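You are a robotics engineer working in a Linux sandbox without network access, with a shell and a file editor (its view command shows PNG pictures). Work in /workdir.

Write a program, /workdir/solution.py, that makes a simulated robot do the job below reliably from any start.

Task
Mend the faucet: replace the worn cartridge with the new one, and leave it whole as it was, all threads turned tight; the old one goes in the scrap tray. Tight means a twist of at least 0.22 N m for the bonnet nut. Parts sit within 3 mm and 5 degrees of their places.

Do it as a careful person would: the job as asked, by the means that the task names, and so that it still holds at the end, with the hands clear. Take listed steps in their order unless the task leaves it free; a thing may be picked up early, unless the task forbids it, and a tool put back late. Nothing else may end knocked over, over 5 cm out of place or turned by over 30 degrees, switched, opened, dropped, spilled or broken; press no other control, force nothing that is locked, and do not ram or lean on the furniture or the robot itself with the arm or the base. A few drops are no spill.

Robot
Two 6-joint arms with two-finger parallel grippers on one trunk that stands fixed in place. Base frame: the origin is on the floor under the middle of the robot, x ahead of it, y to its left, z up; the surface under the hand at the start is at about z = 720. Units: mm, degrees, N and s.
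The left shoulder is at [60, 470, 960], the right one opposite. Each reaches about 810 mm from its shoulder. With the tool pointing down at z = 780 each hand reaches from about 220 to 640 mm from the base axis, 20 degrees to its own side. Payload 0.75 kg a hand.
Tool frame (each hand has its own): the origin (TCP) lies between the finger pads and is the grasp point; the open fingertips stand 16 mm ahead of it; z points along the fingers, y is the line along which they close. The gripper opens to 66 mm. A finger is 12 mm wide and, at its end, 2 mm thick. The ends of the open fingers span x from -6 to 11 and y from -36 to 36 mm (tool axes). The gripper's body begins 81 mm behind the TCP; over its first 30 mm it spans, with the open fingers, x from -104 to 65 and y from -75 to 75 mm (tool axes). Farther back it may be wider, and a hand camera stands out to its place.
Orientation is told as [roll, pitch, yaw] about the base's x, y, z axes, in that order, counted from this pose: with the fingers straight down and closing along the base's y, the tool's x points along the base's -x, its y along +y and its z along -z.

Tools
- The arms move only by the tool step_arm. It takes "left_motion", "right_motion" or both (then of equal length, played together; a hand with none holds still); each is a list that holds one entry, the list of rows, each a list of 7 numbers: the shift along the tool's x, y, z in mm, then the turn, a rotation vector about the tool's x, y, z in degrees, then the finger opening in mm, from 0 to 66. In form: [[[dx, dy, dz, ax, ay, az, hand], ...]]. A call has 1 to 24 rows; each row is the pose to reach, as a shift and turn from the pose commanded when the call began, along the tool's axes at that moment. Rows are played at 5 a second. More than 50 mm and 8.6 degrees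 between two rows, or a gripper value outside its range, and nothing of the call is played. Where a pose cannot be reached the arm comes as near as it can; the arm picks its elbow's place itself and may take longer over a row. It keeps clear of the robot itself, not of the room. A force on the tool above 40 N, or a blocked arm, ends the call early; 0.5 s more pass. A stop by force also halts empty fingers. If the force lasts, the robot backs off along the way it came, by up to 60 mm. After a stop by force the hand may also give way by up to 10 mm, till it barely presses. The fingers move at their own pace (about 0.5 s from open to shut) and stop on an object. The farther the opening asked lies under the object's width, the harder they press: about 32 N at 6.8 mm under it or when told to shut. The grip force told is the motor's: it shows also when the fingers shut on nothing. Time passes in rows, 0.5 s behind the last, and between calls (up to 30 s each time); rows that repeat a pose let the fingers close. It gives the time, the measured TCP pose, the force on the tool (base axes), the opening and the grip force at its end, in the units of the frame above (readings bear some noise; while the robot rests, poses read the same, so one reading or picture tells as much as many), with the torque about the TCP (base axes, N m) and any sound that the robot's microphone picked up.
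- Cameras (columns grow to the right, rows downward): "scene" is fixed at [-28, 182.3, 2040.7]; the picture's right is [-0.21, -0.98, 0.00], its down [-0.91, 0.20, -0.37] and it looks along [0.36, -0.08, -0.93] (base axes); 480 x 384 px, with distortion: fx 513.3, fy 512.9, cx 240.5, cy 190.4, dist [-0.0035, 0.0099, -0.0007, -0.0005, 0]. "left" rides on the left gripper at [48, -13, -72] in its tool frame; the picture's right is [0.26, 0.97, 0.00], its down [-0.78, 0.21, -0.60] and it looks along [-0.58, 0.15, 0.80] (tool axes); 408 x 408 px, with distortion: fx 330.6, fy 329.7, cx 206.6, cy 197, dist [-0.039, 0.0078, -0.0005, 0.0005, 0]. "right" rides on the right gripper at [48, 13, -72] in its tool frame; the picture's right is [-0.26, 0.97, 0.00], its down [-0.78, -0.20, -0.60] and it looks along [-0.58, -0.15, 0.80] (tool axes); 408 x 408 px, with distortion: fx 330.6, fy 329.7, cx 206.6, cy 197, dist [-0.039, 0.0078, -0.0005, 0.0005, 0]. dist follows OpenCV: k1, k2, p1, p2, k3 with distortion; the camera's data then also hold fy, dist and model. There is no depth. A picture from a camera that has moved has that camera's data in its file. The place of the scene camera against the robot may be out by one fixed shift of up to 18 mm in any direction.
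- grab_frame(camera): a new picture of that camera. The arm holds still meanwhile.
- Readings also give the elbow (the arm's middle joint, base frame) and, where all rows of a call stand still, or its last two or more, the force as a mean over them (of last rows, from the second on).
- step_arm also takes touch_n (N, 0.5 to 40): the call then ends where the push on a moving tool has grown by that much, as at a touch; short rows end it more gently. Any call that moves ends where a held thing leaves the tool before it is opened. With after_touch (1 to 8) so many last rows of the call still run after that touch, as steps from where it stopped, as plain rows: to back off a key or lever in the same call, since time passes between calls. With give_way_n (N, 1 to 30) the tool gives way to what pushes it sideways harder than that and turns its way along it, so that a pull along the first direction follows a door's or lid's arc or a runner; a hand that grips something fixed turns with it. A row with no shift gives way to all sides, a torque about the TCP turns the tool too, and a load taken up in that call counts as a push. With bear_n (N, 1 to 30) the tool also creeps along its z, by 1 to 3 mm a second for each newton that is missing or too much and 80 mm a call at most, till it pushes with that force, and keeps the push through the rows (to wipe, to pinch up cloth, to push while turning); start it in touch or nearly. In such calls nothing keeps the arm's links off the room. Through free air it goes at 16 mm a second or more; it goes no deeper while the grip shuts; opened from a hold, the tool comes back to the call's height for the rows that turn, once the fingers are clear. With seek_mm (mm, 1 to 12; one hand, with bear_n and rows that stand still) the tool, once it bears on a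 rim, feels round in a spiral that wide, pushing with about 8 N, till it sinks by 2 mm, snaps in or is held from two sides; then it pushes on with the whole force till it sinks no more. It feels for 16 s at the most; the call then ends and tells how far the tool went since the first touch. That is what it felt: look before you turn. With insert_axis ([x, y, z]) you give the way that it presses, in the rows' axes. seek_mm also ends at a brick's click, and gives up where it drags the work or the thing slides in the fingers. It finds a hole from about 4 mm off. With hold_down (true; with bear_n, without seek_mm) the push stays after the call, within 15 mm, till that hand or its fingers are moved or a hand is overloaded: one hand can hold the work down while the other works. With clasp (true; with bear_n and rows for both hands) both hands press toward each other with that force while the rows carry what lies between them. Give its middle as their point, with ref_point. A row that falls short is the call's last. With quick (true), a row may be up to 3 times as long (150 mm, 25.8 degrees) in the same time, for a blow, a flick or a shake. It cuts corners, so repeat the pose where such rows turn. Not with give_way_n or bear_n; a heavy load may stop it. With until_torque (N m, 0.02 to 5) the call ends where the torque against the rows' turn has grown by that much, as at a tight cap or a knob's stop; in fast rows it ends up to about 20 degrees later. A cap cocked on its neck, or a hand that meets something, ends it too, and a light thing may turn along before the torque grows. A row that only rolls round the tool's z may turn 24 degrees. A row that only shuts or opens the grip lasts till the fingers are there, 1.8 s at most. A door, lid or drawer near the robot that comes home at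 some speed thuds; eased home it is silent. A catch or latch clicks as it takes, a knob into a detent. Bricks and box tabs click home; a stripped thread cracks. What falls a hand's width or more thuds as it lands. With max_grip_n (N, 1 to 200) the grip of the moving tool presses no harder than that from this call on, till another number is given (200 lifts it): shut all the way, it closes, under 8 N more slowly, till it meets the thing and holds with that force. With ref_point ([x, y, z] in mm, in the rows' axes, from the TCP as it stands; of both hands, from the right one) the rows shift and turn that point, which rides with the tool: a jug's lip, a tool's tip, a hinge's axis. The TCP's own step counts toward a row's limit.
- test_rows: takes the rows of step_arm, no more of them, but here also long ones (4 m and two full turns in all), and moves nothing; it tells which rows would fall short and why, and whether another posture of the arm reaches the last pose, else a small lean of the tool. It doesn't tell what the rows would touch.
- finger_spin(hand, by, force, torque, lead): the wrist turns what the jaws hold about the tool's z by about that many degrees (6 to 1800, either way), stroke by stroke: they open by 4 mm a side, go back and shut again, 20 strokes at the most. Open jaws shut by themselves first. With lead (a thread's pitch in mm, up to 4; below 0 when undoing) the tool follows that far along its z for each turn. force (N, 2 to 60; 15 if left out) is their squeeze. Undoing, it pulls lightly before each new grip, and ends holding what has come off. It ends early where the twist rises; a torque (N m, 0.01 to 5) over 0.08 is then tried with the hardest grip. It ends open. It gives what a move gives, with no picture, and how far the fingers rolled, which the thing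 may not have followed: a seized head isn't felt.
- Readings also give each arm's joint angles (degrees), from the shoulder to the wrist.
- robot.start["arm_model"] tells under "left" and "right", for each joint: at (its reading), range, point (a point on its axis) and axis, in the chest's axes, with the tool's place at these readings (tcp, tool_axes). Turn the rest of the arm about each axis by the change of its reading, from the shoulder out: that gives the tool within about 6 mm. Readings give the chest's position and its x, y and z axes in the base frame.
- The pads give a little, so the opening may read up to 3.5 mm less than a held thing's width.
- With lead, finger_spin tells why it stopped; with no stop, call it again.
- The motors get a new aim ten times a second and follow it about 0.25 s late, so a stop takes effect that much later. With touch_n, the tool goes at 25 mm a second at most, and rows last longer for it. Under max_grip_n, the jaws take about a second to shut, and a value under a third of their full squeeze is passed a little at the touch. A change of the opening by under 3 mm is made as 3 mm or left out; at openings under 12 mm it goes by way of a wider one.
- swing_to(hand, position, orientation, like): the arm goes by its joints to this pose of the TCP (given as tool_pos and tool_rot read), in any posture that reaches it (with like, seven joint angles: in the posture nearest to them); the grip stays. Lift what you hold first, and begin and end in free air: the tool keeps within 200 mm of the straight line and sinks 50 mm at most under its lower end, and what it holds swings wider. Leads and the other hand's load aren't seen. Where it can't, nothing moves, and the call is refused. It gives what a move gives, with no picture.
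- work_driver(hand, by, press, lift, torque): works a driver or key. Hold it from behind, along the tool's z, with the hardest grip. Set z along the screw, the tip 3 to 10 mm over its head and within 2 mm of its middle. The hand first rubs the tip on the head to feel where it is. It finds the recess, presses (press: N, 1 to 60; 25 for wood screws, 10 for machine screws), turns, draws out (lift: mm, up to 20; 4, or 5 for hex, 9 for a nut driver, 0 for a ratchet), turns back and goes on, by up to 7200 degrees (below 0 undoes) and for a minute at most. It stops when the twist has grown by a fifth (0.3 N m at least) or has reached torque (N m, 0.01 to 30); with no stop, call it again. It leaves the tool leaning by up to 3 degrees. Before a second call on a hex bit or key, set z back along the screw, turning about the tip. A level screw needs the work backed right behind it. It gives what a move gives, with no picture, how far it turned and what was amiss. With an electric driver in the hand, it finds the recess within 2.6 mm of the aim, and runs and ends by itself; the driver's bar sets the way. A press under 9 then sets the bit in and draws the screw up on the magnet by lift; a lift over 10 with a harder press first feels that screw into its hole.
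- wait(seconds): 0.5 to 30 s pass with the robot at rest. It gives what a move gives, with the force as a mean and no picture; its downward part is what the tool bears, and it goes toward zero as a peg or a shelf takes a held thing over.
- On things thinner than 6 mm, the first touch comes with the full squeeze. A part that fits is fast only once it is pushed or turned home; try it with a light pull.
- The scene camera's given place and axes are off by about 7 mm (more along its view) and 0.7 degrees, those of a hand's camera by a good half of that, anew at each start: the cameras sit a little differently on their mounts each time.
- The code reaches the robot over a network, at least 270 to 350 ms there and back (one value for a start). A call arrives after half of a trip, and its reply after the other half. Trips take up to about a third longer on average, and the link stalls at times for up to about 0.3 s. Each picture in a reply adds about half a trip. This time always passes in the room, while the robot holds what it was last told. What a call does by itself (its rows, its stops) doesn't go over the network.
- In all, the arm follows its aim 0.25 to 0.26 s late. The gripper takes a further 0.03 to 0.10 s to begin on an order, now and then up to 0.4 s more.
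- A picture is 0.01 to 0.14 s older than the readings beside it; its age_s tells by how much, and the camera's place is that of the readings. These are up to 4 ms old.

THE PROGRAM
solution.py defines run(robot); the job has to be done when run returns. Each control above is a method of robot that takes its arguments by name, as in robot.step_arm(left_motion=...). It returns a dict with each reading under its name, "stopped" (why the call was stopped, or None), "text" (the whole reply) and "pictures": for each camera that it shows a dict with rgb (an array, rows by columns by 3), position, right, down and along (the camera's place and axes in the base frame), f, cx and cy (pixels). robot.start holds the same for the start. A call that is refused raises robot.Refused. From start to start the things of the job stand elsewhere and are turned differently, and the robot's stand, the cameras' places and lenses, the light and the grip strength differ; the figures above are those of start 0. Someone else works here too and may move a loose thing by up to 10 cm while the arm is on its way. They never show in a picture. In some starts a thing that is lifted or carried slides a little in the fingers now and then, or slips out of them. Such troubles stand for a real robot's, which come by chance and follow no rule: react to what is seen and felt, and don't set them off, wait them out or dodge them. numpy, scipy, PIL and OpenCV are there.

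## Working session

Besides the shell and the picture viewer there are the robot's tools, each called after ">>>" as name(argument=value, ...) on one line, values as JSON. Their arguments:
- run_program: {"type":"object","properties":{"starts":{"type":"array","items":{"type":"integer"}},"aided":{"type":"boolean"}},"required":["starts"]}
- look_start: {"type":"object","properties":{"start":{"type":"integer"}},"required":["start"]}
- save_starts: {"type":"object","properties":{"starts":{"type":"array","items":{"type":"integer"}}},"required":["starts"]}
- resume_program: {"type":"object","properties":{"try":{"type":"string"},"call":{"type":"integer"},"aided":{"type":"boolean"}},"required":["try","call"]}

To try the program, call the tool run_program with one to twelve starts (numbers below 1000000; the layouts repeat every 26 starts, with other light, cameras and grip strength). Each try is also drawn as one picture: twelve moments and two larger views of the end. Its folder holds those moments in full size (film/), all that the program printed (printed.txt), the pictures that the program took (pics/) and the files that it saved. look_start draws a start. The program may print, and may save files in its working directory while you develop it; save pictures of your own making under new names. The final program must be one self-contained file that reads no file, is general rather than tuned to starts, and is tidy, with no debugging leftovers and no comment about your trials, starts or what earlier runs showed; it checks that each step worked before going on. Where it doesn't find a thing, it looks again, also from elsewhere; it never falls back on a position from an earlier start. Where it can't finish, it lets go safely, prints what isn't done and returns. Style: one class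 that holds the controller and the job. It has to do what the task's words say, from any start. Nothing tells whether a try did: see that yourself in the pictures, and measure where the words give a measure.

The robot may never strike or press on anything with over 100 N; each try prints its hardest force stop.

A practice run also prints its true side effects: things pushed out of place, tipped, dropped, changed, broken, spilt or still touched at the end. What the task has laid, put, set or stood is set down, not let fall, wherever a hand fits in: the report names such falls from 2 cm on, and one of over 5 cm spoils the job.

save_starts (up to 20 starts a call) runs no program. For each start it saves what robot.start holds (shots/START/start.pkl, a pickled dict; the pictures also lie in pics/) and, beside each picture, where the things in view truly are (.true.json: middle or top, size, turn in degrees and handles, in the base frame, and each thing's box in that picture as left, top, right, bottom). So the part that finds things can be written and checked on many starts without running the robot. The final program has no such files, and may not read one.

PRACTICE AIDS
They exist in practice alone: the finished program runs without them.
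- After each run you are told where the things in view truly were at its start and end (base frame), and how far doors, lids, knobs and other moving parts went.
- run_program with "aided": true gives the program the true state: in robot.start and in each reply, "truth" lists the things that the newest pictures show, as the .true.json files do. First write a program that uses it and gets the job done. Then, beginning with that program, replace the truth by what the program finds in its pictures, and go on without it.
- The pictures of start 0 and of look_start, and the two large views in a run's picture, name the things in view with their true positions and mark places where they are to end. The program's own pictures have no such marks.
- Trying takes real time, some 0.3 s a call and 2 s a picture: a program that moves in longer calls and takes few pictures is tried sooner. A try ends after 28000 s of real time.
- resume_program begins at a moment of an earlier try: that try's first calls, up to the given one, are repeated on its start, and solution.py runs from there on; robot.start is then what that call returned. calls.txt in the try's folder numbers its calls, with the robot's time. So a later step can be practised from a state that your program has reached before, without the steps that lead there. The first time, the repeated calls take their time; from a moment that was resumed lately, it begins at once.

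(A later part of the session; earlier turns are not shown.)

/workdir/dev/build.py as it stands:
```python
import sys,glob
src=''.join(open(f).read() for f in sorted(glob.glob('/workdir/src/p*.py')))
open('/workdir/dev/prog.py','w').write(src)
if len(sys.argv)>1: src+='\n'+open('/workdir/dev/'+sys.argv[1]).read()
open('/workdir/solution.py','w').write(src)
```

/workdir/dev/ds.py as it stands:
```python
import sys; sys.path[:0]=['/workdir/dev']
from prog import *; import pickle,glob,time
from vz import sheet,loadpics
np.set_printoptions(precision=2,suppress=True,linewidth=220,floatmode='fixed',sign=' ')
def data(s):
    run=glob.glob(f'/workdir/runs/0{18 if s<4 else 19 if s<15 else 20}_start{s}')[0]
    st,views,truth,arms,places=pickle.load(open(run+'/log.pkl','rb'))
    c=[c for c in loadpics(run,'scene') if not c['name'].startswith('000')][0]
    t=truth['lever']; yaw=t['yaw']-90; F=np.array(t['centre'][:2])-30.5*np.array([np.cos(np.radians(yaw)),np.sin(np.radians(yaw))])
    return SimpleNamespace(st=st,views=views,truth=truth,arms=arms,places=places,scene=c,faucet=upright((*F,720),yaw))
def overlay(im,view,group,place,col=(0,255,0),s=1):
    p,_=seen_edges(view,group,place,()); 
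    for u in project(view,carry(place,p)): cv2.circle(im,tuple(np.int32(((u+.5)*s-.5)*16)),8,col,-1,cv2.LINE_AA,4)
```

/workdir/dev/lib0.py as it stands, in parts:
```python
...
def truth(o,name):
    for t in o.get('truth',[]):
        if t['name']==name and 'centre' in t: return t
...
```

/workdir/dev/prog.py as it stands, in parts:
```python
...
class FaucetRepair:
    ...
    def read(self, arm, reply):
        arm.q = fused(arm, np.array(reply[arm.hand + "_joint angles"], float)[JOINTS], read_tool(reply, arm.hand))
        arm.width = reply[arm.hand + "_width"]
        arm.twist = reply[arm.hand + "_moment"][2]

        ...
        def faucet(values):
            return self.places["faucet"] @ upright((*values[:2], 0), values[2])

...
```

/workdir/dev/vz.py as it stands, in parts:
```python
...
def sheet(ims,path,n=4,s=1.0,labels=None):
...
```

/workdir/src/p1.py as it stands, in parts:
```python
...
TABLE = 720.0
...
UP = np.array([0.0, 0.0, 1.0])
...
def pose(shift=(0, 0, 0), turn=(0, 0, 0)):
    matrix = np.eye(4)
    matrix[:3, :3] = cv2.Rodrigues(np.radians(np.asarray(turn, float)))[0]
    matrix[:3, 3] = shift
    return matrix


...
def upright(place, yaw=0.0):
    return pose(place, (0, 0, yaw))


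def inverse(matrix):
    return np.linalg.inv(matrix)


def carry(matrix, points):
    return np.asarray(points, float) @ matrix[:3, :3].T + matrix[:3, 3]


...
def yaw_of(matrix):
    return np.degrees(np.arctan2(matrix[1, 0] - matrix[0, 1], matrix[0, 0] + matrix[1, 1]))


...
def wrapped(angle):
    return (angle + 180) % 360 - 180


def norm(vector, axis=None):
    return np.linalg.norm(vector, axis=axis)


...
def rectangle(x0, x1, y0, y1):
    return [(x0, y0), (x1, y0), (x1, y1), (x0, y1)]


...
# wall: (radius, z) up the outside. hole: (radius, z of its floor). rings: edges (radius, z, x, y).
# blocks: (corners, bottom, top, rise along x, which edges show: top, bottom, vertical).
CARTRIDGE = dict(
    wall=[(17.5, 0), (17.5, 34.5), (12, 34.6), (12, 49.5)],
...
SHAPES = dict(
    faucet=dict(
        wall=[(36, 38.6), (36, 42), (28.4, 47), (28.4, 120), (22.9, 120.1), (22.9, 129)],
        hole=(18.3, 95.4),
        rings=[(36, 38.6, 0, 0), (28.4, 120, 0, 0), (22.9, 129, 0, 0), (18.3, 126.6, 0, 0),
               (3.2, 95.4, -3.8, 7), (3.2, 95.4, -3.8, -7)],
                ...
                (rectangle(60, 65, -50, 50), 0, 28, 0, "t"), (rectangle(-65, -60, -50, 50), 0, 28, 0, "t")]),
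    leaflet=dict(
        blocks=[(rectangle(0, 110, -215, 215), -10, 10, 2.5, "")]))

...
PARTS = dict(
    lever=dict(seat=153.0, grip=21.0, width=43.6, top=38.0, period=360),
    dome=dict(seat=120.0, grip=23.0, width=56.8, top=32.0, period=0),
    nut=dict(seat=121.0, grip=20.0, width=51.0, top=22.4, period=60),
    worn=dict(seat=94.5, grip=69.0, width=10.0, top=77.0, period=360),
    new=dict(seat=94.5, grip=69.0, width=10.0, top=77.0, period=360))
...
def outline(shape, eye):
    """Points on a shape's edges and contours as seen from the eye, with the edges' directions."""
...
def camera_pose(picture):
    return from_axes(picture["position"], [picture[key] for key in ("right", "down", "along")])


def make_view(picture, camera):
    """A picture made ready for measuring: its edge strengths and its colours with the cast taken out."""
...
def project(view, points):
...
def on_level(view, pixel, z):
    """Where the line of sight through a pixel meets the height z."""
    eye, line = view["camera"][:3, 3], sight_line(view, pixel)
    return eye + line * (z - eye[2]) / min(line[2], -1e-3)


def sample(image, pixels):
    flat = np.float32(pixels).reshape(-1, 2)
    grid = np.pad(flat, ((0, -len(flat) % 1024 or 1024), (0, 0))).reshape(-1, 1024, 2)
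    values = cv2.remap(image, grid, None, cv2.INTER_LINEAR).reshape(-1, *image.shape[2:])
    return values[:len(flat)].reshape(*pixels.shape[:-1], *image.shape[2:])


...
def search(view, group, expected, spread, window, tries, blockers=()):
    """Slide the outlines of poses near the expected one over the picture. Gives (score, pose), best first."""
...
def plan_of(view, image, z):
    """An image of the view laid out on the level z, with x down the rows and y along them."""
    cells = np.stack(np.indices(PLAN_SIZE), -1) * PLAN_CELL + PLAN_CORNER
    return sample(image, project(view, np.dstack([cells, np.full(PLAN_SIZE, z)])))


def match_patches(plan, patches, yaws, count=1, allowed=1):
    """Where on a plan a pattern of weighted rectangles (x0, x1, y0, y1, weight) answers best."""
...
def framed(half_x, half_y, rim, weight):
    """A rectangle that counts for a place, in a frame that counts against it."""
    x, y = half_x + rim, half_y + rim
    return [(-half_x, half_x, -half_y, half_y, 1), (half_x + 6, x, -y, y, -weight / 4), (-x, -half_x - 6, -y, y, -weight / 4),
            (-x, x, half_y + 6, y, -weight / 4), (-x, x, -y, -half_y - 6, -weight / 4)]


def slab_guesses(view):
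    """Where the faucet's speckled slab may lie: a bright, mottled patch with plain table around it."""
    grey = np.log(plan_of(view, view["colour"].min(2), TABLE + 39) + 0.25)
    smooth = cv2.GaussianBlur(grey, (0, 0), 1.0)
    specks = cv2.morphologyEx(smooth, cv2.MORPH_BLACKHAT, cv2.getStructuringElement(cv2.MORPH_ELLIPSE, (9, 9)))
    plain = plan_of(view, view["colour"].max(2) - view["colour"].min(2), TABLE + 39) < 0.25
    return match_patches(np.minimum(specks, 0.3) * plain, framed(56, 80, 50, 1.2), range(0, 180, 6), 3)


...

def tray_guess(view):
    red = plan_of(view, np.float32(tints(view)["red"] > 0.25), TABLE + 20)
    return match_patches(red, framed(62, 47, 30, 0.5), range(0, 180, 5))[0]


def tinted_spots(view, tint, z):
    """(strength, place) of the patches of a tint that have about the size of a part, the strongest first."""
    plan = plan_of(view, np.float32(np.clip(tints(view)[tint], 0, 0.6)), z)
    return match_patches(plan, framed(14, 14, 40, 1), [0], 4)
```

View /workdir/v/t.png

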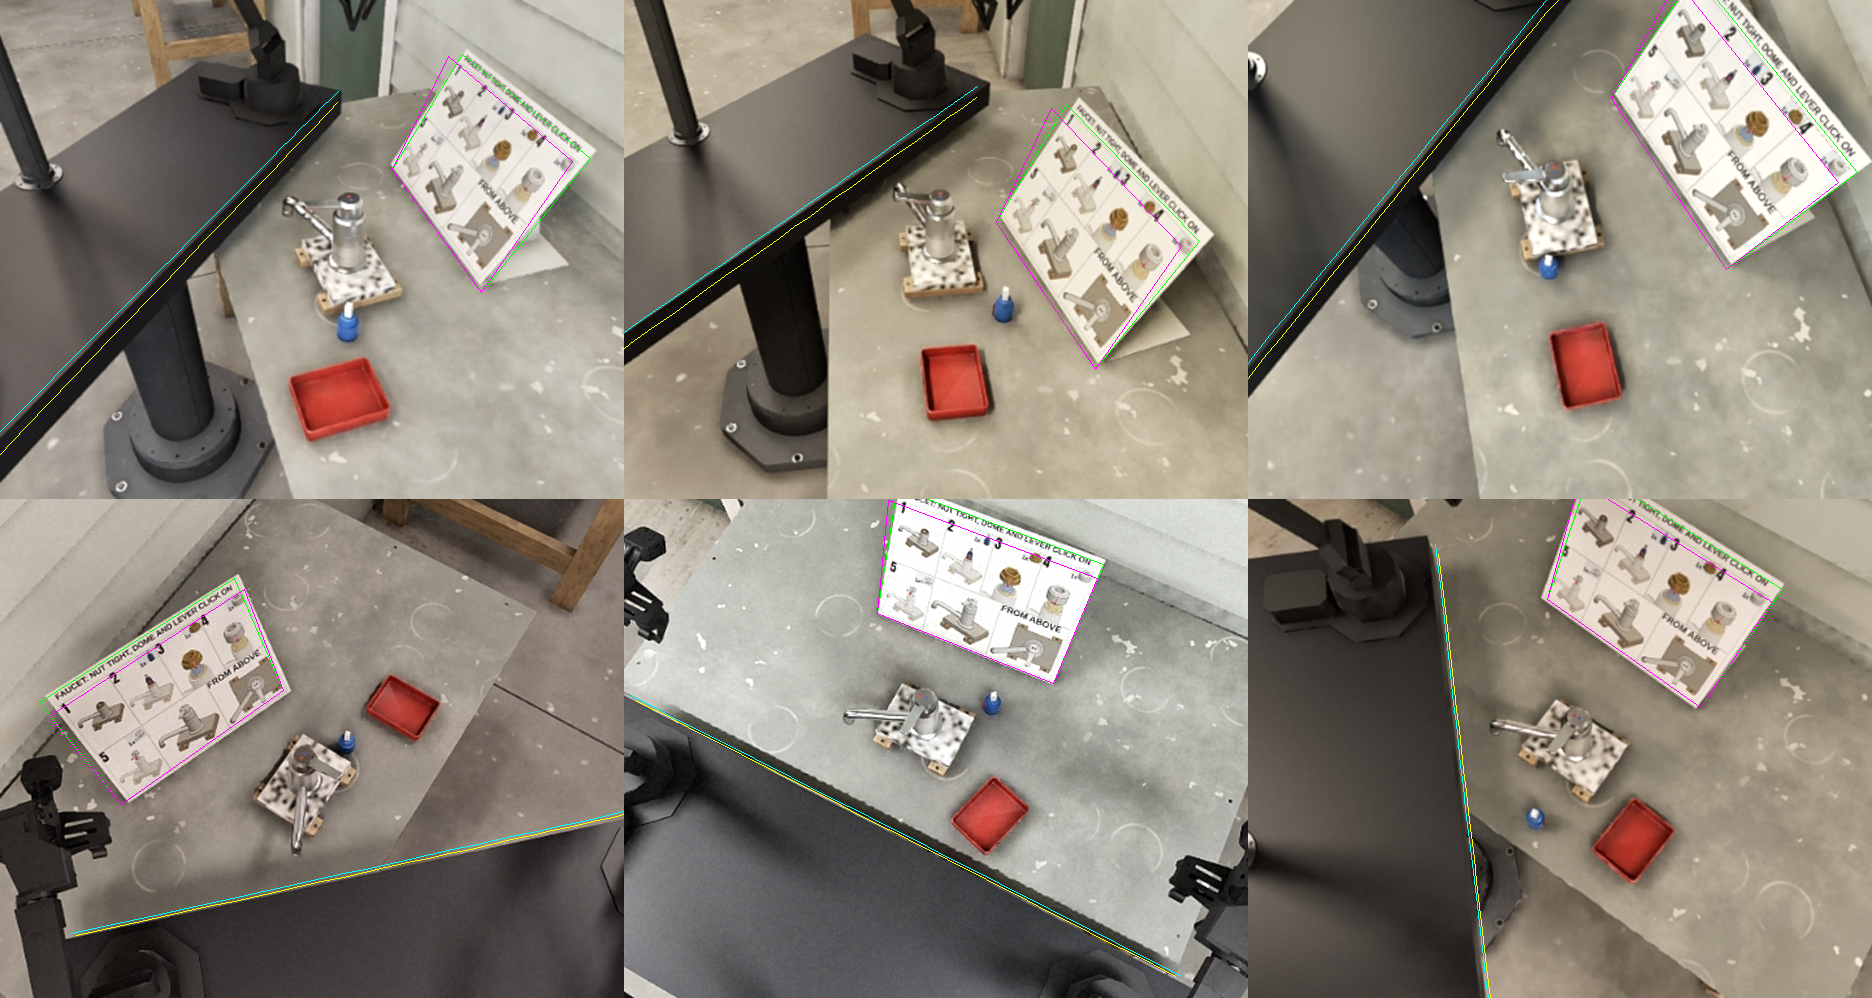

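```bash
cd /workdir; python - <<'E'
s=open('src/p1.py').read()
a=s.index('def slab_guesses'); b=s.index('def tray_guess')
s=s[:a]+'''def faucet_guesses(view):
    """Where the faucet may stand: on a mottled slab with plain table round it, borne out by its outline."""
    grey = np.log(plan_of(view, view["colour"].max(2), TABLE + 39) + 0.3)
    specks = abs(cv2.GaussianBlur(grey, (0, 0), 0.8) - cv2.GaussianBlur(grey, (0, 0), 3))
    mottled = np.clip(cv2.GaussianBlur(specks, (0, 0), 2.5), 0.01, 0.05) * plan_of(view, view["free"], TABLE + 39)
    group, found = [(SHAPES["faucet"], np.eye(4)), (SHAPES["lever"], pose(PARTS["lever"]["seat"] * UP))], []
    for strength, place in match_patches(mottled, framed(65, 85, 50, 0.8), range(0, 180, 15), 4):
        fits = [search(view, group, place @ pose(turn=turn * UP), np.zeros(6), 16, 1)[0] for turn in range(0, 360, 8)]
        score, place = max(fits, key=lambda fit: fit[0])
        middle = on_level(view, project(view, carry(place, 80 * UP)), TABLE + 80)
        found.append((score * strength, upright(middle - 80 * UP, yaw_of(place))))
    return sorted(found, key=lambda guess: -guess[0])


def leaflet_guess(view, faucet):
    """(score, pose) of the leaflet: a white sheet that leans back behind the faucet, brighter than what surrounds it."""
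    white = cv2.morphologyEx(view["colour"].min(2), cv2.MORPH_CLOSE, np.ones((3, 3)))
    table = np.median(sample(white, project(view, carry(faucet, [(x, y, 0) for x in range(-120, 121, 30)
                                                                for y in (-250, -200, -150, 150, 200, 250)]))))
    paper = np.tanh(np.log(white / table + 1e-3) / 0.25).clip(0) * view["free"] + 0.5 * (1 - view["free"])
    rim = ([(0, y, 1, 0) for y in range(-200, 201, 25)]
           + [(x, 210 * side, 0, -side) for x in range(20, 200, 25) for side in (-1, 1)])
    pairs = np.array([[(x + k * dx, y + k * dy, 0) for x, y, dx, dy in rim] for k in (10, -10)], float)
    feet = np.array([(x, y, 0) for x in range(-330, -80, 8) for y in range(-240, 241, 8)], float)
    feet, best = feet @ faucet[:3, :3].T + faucet[:3, 3], (-1, None)
    for yaw in yaw_of(faucet) + np.arange(144, 217, 3):
        lean = upright((0, 0, 0), yaw) @ pose(turn=(0, -61.3, 0))
        inner, outer = sample(paper, project(view, carry(lean, pairs)[:, None] + feet[:, None]))
        scores = (inner - outer).mean(1)
        best = max(best, (float(scores.max()), pose(feet[scores.argmax()]) @ lean), key=lambda guess: guess[0])
    return best


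'''+s[b:]
s=s.replace('''    leaflet=dict(
        blocks=[(rectangle(0, 110, -215, 215), -10, 10, 2.5, "")]))''','''    leaflet=dict(blocks=[(rectangle(0, 302, -210, 210), -60, 0, 0, "")], berth=18),
    table=dict(blocks=[(rectangle(-2000, 2000, -2000, 2000), -200, 0, 0, "")], berth=-4),
    trunk=dict(blocks=[(rectangle(-250, 185, -590, 590), 790, 840, 0, "")], berth=10))''')
s=s.replace("which edges show: top, bottom, vertical).","which edges show: top, bottom, vertical).\n# berth: how much more room the arms give it.")
open('src/p1.py','w').write(s)
E
python dev/build.py; cat > /tmp/a.py <<'E'
import sys; sys.path[:0]=['/workdir/dev']
from ds import *
for s in range(26):
    d=data(s); v=make_view(d.scene,camera_pose(d.scene)); F=d.faucet; t0=time.time()
    G=faucet_guesses(v); t1=time.time(); L=leaflet_guess(v,F); t=d.truth.get('leaflet')
    print(s,[(round(1e3*a,2),int(norm(p[:2,3]-F[:2,3]))) for a,p in G[:3]],int(wrapped(yaw_of(G[0][1])-yaw_of(F))),'leaf %.2f'%L[0],t and (carry(inverse(upright(L[1][:3,3],yaw_of(L[1]))),t['centre'])[:2]-(96,0),int(wrapped(yaw_of(L[1])-t['yaw']-90))),'%.1f %.1f'%(t1-t0,time.time()-t1))
E
python /tmp/a.py
```

```text
0 [(6.44, 11), (3.39, 258), (2.98, 486)] -2 leaf 0.92 (array([  4.13,  11.21]), -2) 0.8 0.2
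1 [(6.84, 22), (3.4, 364), (2.44, 265)] -2 leaf 0.94 (array([  8.67, -23.11]), 0) 0.8 0.2
2 [(4.37, 287), (4.22, 18), (3.05, 292)] 92 leaf 0.88 (array([  4.57, -17.76]), -1) 0.8 0.2
3 [(5.99, 22), (4.2, 242), (3.47, 355)] -2 leaf 0.76 (array([-25.52,   7.10]), -1) 0.8 0.2
4 [(3.62, 3), (3.0, 347), (2.78, 316)] -178 leaf 0.82 (array([-10.35,   0.61]), -1) 0.8 0.2
5 [(5.01, 8), (2.15, 337), (1.54, 417)] 5 leaf 0.86 (array([ 1.86, -5.38]), 0) 0.8 0.2
6 [(4.14, 5), (3.41, 380), (3.36, 251)] -2 leaf 0.75 (array([ -4.12, -21.01]), 2) 0.8 0.2
7 [(4.68, 276), (4.1, 61), (2.06, 429)] 79 leaf 0.88 (array([-15.65,  -5.50]), 2) 0.8 0.2
8 [(4.76, 5), (2.55, 518), (2.17, 399)] 5 leaf 0.91 (array([ 9.18, -4.74]), 0) 0.8 0.2
9 [(4.41, 51), (4.05, 386), (2.08, 458)] 46 leaf 0.91 (array([-11.54,  -4.85]), 1) 0.8 0.2
10 [(4.15, 317), (3.83, 53), (2.79, 260)] -165 leaf 0.81 (array([-9.37, -2.55]), 1) 0.8 0.2
11 [(4.81, 5), (3.84, 57), (3.55, 302)] -2 leaf 0.91 (array([-2.40, -0.92]), -1) 0.8 0.2
12 [(3.74, 294), (3.33, 402), (3.08, 77)] 174 leaf 0.80 (array([-26.50,  -2.00]), -2) 0.8 0.2
13 [(6.6, 23), (3.64, 215), (3.55, 380)] -2 leaf 0.83 (array([-23.28, -10.89]), -2) 0.8 0.2
14 [(6.76, 15), (5.03, 327), (2.55, 638)] -2 leaf 0.76 (array([-19.57,  -1.26]), 1) 0.8 0.2
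15 [(4.26, 8), (3.78, 386), (2.41, 37)] 5 leaf 0.90 (array([ 1.19,  5.31]), 1) 0.8 0.2
16 [(5.24, 17), (4.76, 532), (3.9, 335)] -3 leaf 0.83 (array([-15.80, -11.83]), 1) 0.8 0.2
17 [(5.23, 3), (3.58, 468), (2.77, 648)] 5 leaf 0.93 (array([-2.58, -3.89]), 0) 0.8 0.2
18 [(3.08, 266), (2.84, 68), (2.4, 678)] -12 leaf 0.75 (array([ 1.12,  1.17]), 0) 0.8 0.2
19 [(5.42, 5), (4.63, 308), (4.12, 303)] -2 leaf 0.93 (array([  6.47, -10.57]), 1) 0.8 0.2
20 [(4.52, 4), (4.17, 333), (3.15, 317)] -2 leaf 0.93 (array([ 3.03,  5.75]), 0) 0.8 0.2
21 [(4.7, 62), (4.15, 53), (3.97, 371)] 103 leaf 0.80 (array([-12.50,  -8.00]), 1) 0.8 0.2
22 [(4.47, 52), (3.8, 437), (3.76, 627)] 46 leaf 0.93 (array([-17.89,  -2.25]), -1) 0.9 0.2
23 [(3.26, 14), (2.2, 264), (1.63, 291)] -2 leaf 0.86 (array([ 8.14,  5.26]), 0) 0.8 0.2
24 [(4.6, 296), (3.96, 250), (3.91, 63)] -105 leaf 0.90 (array([ 1.08, -7.85]), -1) 0.8 0.2
25 [(4.16, 8), (2.84, 315), (2.66, 65)] 5 leaf 0.86 (array([-8.55,  7.63]), -1) 0.8 0.2
```

```bash
cd /workdir; cat > /tmp/a.py <<'E'
import sys; sys.path[:0]=['/workdir/dev']
from ds import *
ims=[]
for s in (2,7,10,12,18,21):
    d=data(s); v=make_view(d.scene,camera_pose(d.scene))
    col=plan_of(v,v['colour'],759); grey = np.log(col.max(2) + 0.3)
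    g=cv2.GaussianBlur(grey,(0,0),1.2)
    xx,yy,xy=cv2.Sobel(g,-1,2,0),cv2.Sobel(g,-1,0,2),cv2.Sobel(g,-1,1,1)
    lo=(xx+yy)/2-np.sqrt(((xx-yy)/2)**2+xy**2)
    spec=np.clip(lo,0,.1)*((col.max(2)-col.min(2))<.15)
    specks = abs(cv2.GaussianBlur(grey, (0, 0), 0.8) - cv2.GaussianBlur(grey, (0, 0), 3))
    m=np.clip(cv2.GaussianBlur(specks, (0, 0), 2.5), 0.01, 0.1)
    ims+=[np.uint8(np.clip(col*150,0,255)),np.uint8(spec*2500),np.uint8(m*2500)]
sheet(ims,'/workdir/v/t.png',6,1.05)
E
python /tmp/a.py
```

```text
(no output)
```

View /workdir/v/t.png

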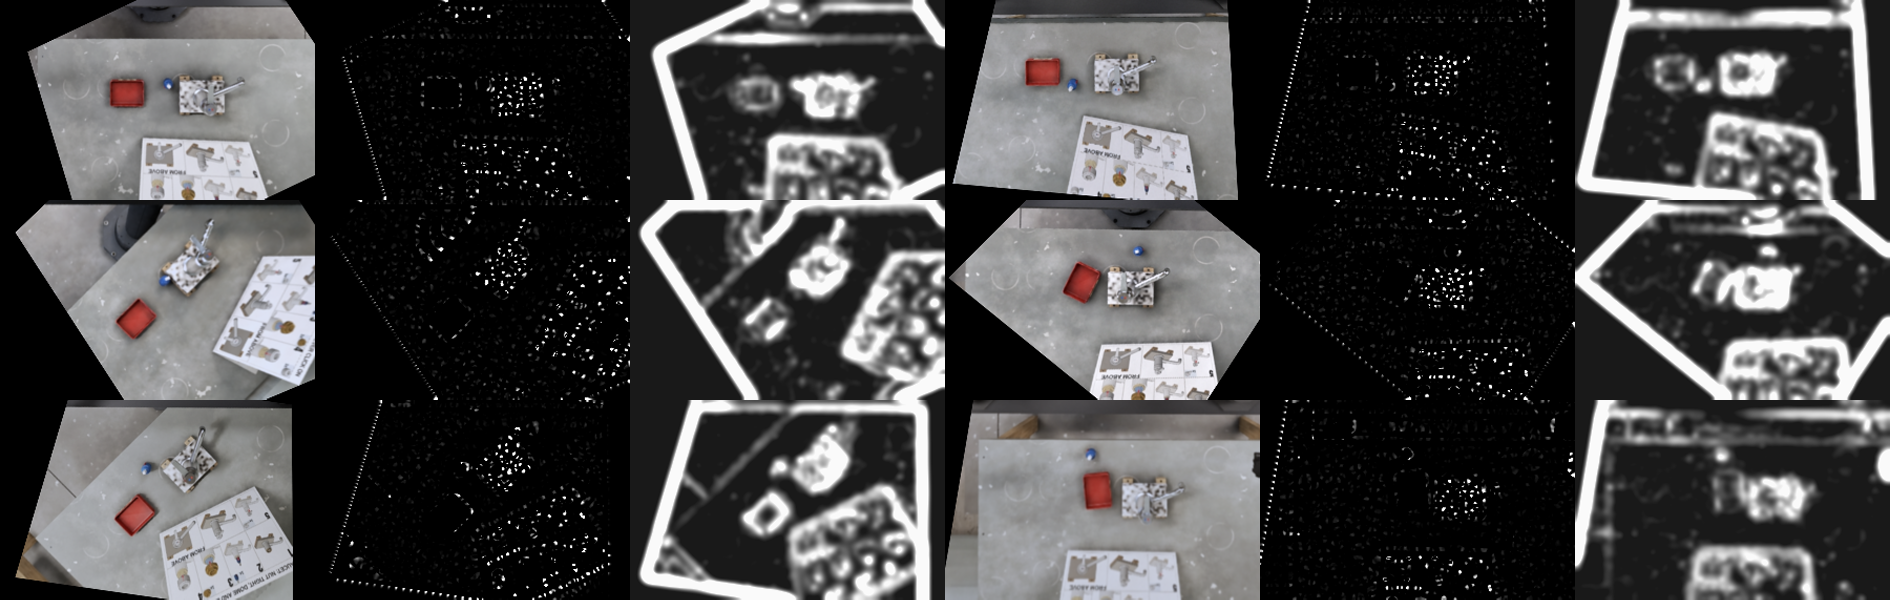

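```bash
cd /workdir; python - <<'E'
s=open('src/p1.py').read()
a=s.index('def faucet_guesses'); b=s.index('def leaflet_guess')
s=s[:a]+'''def faucet_guesses(view):
    """(strength, place) where the faucet may stand: on a slab thick with dark specks, with plain table round it."""
    colour = plan_of(view, view["colour"], TABLE + 39)
    grey = cv2.GaussianBlur(np.log(colour.max(2) + 0.3), (0, 0), 1.2)
    xx, yy, xy = (cv2.Sobel(grey, -1, *order) for order in ((2, 0), (0, 2), (1, 1)))
    specks = np.clip((xx + yy) / 2 - np.hypot((xx - yy) / 2, xy), 0.02, 0.12) * 100
    plain = (np.ptp(colour, axis=2) < 0.15) & (cv2.erode(plan_of(view, view["free"], TABLE + 39), np.ones((7, 7))) > 0.9)
    return match_patches(np.where(plain, specks, 2), framed(62, 85, 70, 1), range(0, 180, 15), 3)


'''+s[b:]
open('src/p1.py','w').write(s)
E
python dev/build.py; cat > /tmp/a.py <<'E'
import sys; sys.path[:0]=['/workdir/dev']
from ds import *
for s in range(26):
    d=data(s); v=make_view(d.scene,camera_pose(d.scene)); F=d.faucet; t0=time.time()
    G=faucet_guesses(v); T=tray_guess(v); B=tinted_spots(v,'blue',745)
    print(s,[(round(a,2),int(norm(p[:2,3]-F[:2,3]))) for a,p in G[:3]],int(wrapped(2*(yaw_of(G[0][1])-yaw_of(F)))/2),'tray %.2f'%T[0],int(norm(T[1][:2,3]-d.truth['tray']['centre'][:2])) if 'tray' in d.truth else None,[(round(a,2),int(norm(p[:2,3]-d.truth['new']['centre'][:2]))) for a,p in B[:2]])
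E
python /tmp/a.py
```

```text
0 [(0.84, 19), (0.69, 465), (0.49, 529)] 15 tray 0.98 13 [(0.49, 14), (0.09, 466)]
1 [(0.84, 5), (0.43, 456), (0.4, 122)] 30 tray 1.00 26 [(0.4, 29), (0.05, 425)]
2 [(0.81, 28), (0.4, 262), (0.38, 406)] 30 tray 1.00 20 [(0.45, 21), (0.06, 403)]
3 [(0.81, 9), (0.62, 469), (0.47, 591)] 0 tray 0.98 17 [(0.44, 18), (0.12, 703)]
4 [(0.7, 2), (0.48, 639), (0.3, 428)] 15 tray 0.99 4 [(0.41, 5), (0.05, 613)]
5 [(0.66, 27), (0.61, 525), (0.28, 362)] 0 tray 1.00 4 [(0.39, 5), (0.08, 437)]
6 [(0.62, 27), (0.47, 134), (0.26, 314)] 0 tray 0.97 13 [(0.54, 8), (0.1, 352)]
7 [(0.85, 14), (0.38, 266), (0.31, 133)] 0 tray 0.99 20 [(0.5, 11), (0.09, 182)]
8 [(0.89, 31), (0.47, 112), (0.41, 423)] 0 tray 0.98 11 [(0.44, 14), (0.08, 511)]
9 [(0.82, 16), (0.46, 111), (0.44, 371)] 0 tray 0.98 6 [(0.42, 5), (0.09, 407)]
10 [(0.76, 12), (0.54, 581), (0.49, 331)] 0 tray 1.00 12 [(0.47, 3), (0.09, 197)]
11 [(0.86, 25), (0.43, 382), (0.42, 539)] 0 tray 0.99 4 [(0.43, 7), (0.11, 647)]
12 [(0.99, 20), (0.41, 438), (0.37, 305)] 0 tray 0.98 12 [(0.42, 13), (0.09, 544)]
13 [(0.86, 35), (0.38, 152), (0.36, 359)] 0 tray 0.99 24 [(0.45, 19), (0.08, 603)]
14 [(0.69, 8), (0.47, 471), (0.37, 290)] 0 tray 0.99 12 [(0.36, 14), (0.06, 202)]
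15 [(0.83, 20), (0.48, 399), (0.4, 321)] 0 tray 0.99 3 [(0.45, 8), (0.13, 629)]
16 [(0.63, 23), (0.44, 566), (0.42, 122)] 0 tray 0.97 13 [(0.53, 11), (0.09, 344)]
17 [(1.06, 653), (0.8, 22), (0.42, 399)] 0 tray 0.99 5 [(0.49, 7), (0.09, 399)]
18 [(0.86, 56), (0.5, 528), (0.5, 467)] 60 tray 0.99 5 [(0.41, 8), (0.11, 545)]
19 [(0.84, 32), (0.44, 553), (0.44, 546)] 0 tray 0.99 10 [(0.44, 18), (0.1, 713)]
20 [(0.88, 21), (0.43, 510), (0.39, 499)] 0 tray 0.99 4 [(0.46, 12), (0.1, 143)]
21 [(0.71, 22), (0.51, 444), (0.36, 441)] 0 tray 0.99 13 [(0.43, 11), (0.06, 334)]
22 [(0.76, 18), (0.68, 646), (0.46, 404)] 0 tray 0.99 11 [(0.49, 9), (0.07, 171)]
23 [(0.8, 5), (0.48, 524), (0.45, 594)] 30 tray 1.00 13 [(0.42, 17), (0.11, 668)]
24 [(0.77, 24), (0.39, 332), (0.34, 239)] 0 tray 1.00 13 [(0.49, 14), (0.05, 361)]
25 [(0.67, 15), (0.29, 329), (0.27, 111)] 0 tray 0.98 8 [(0.38, 4), (0.04, 381)]
```

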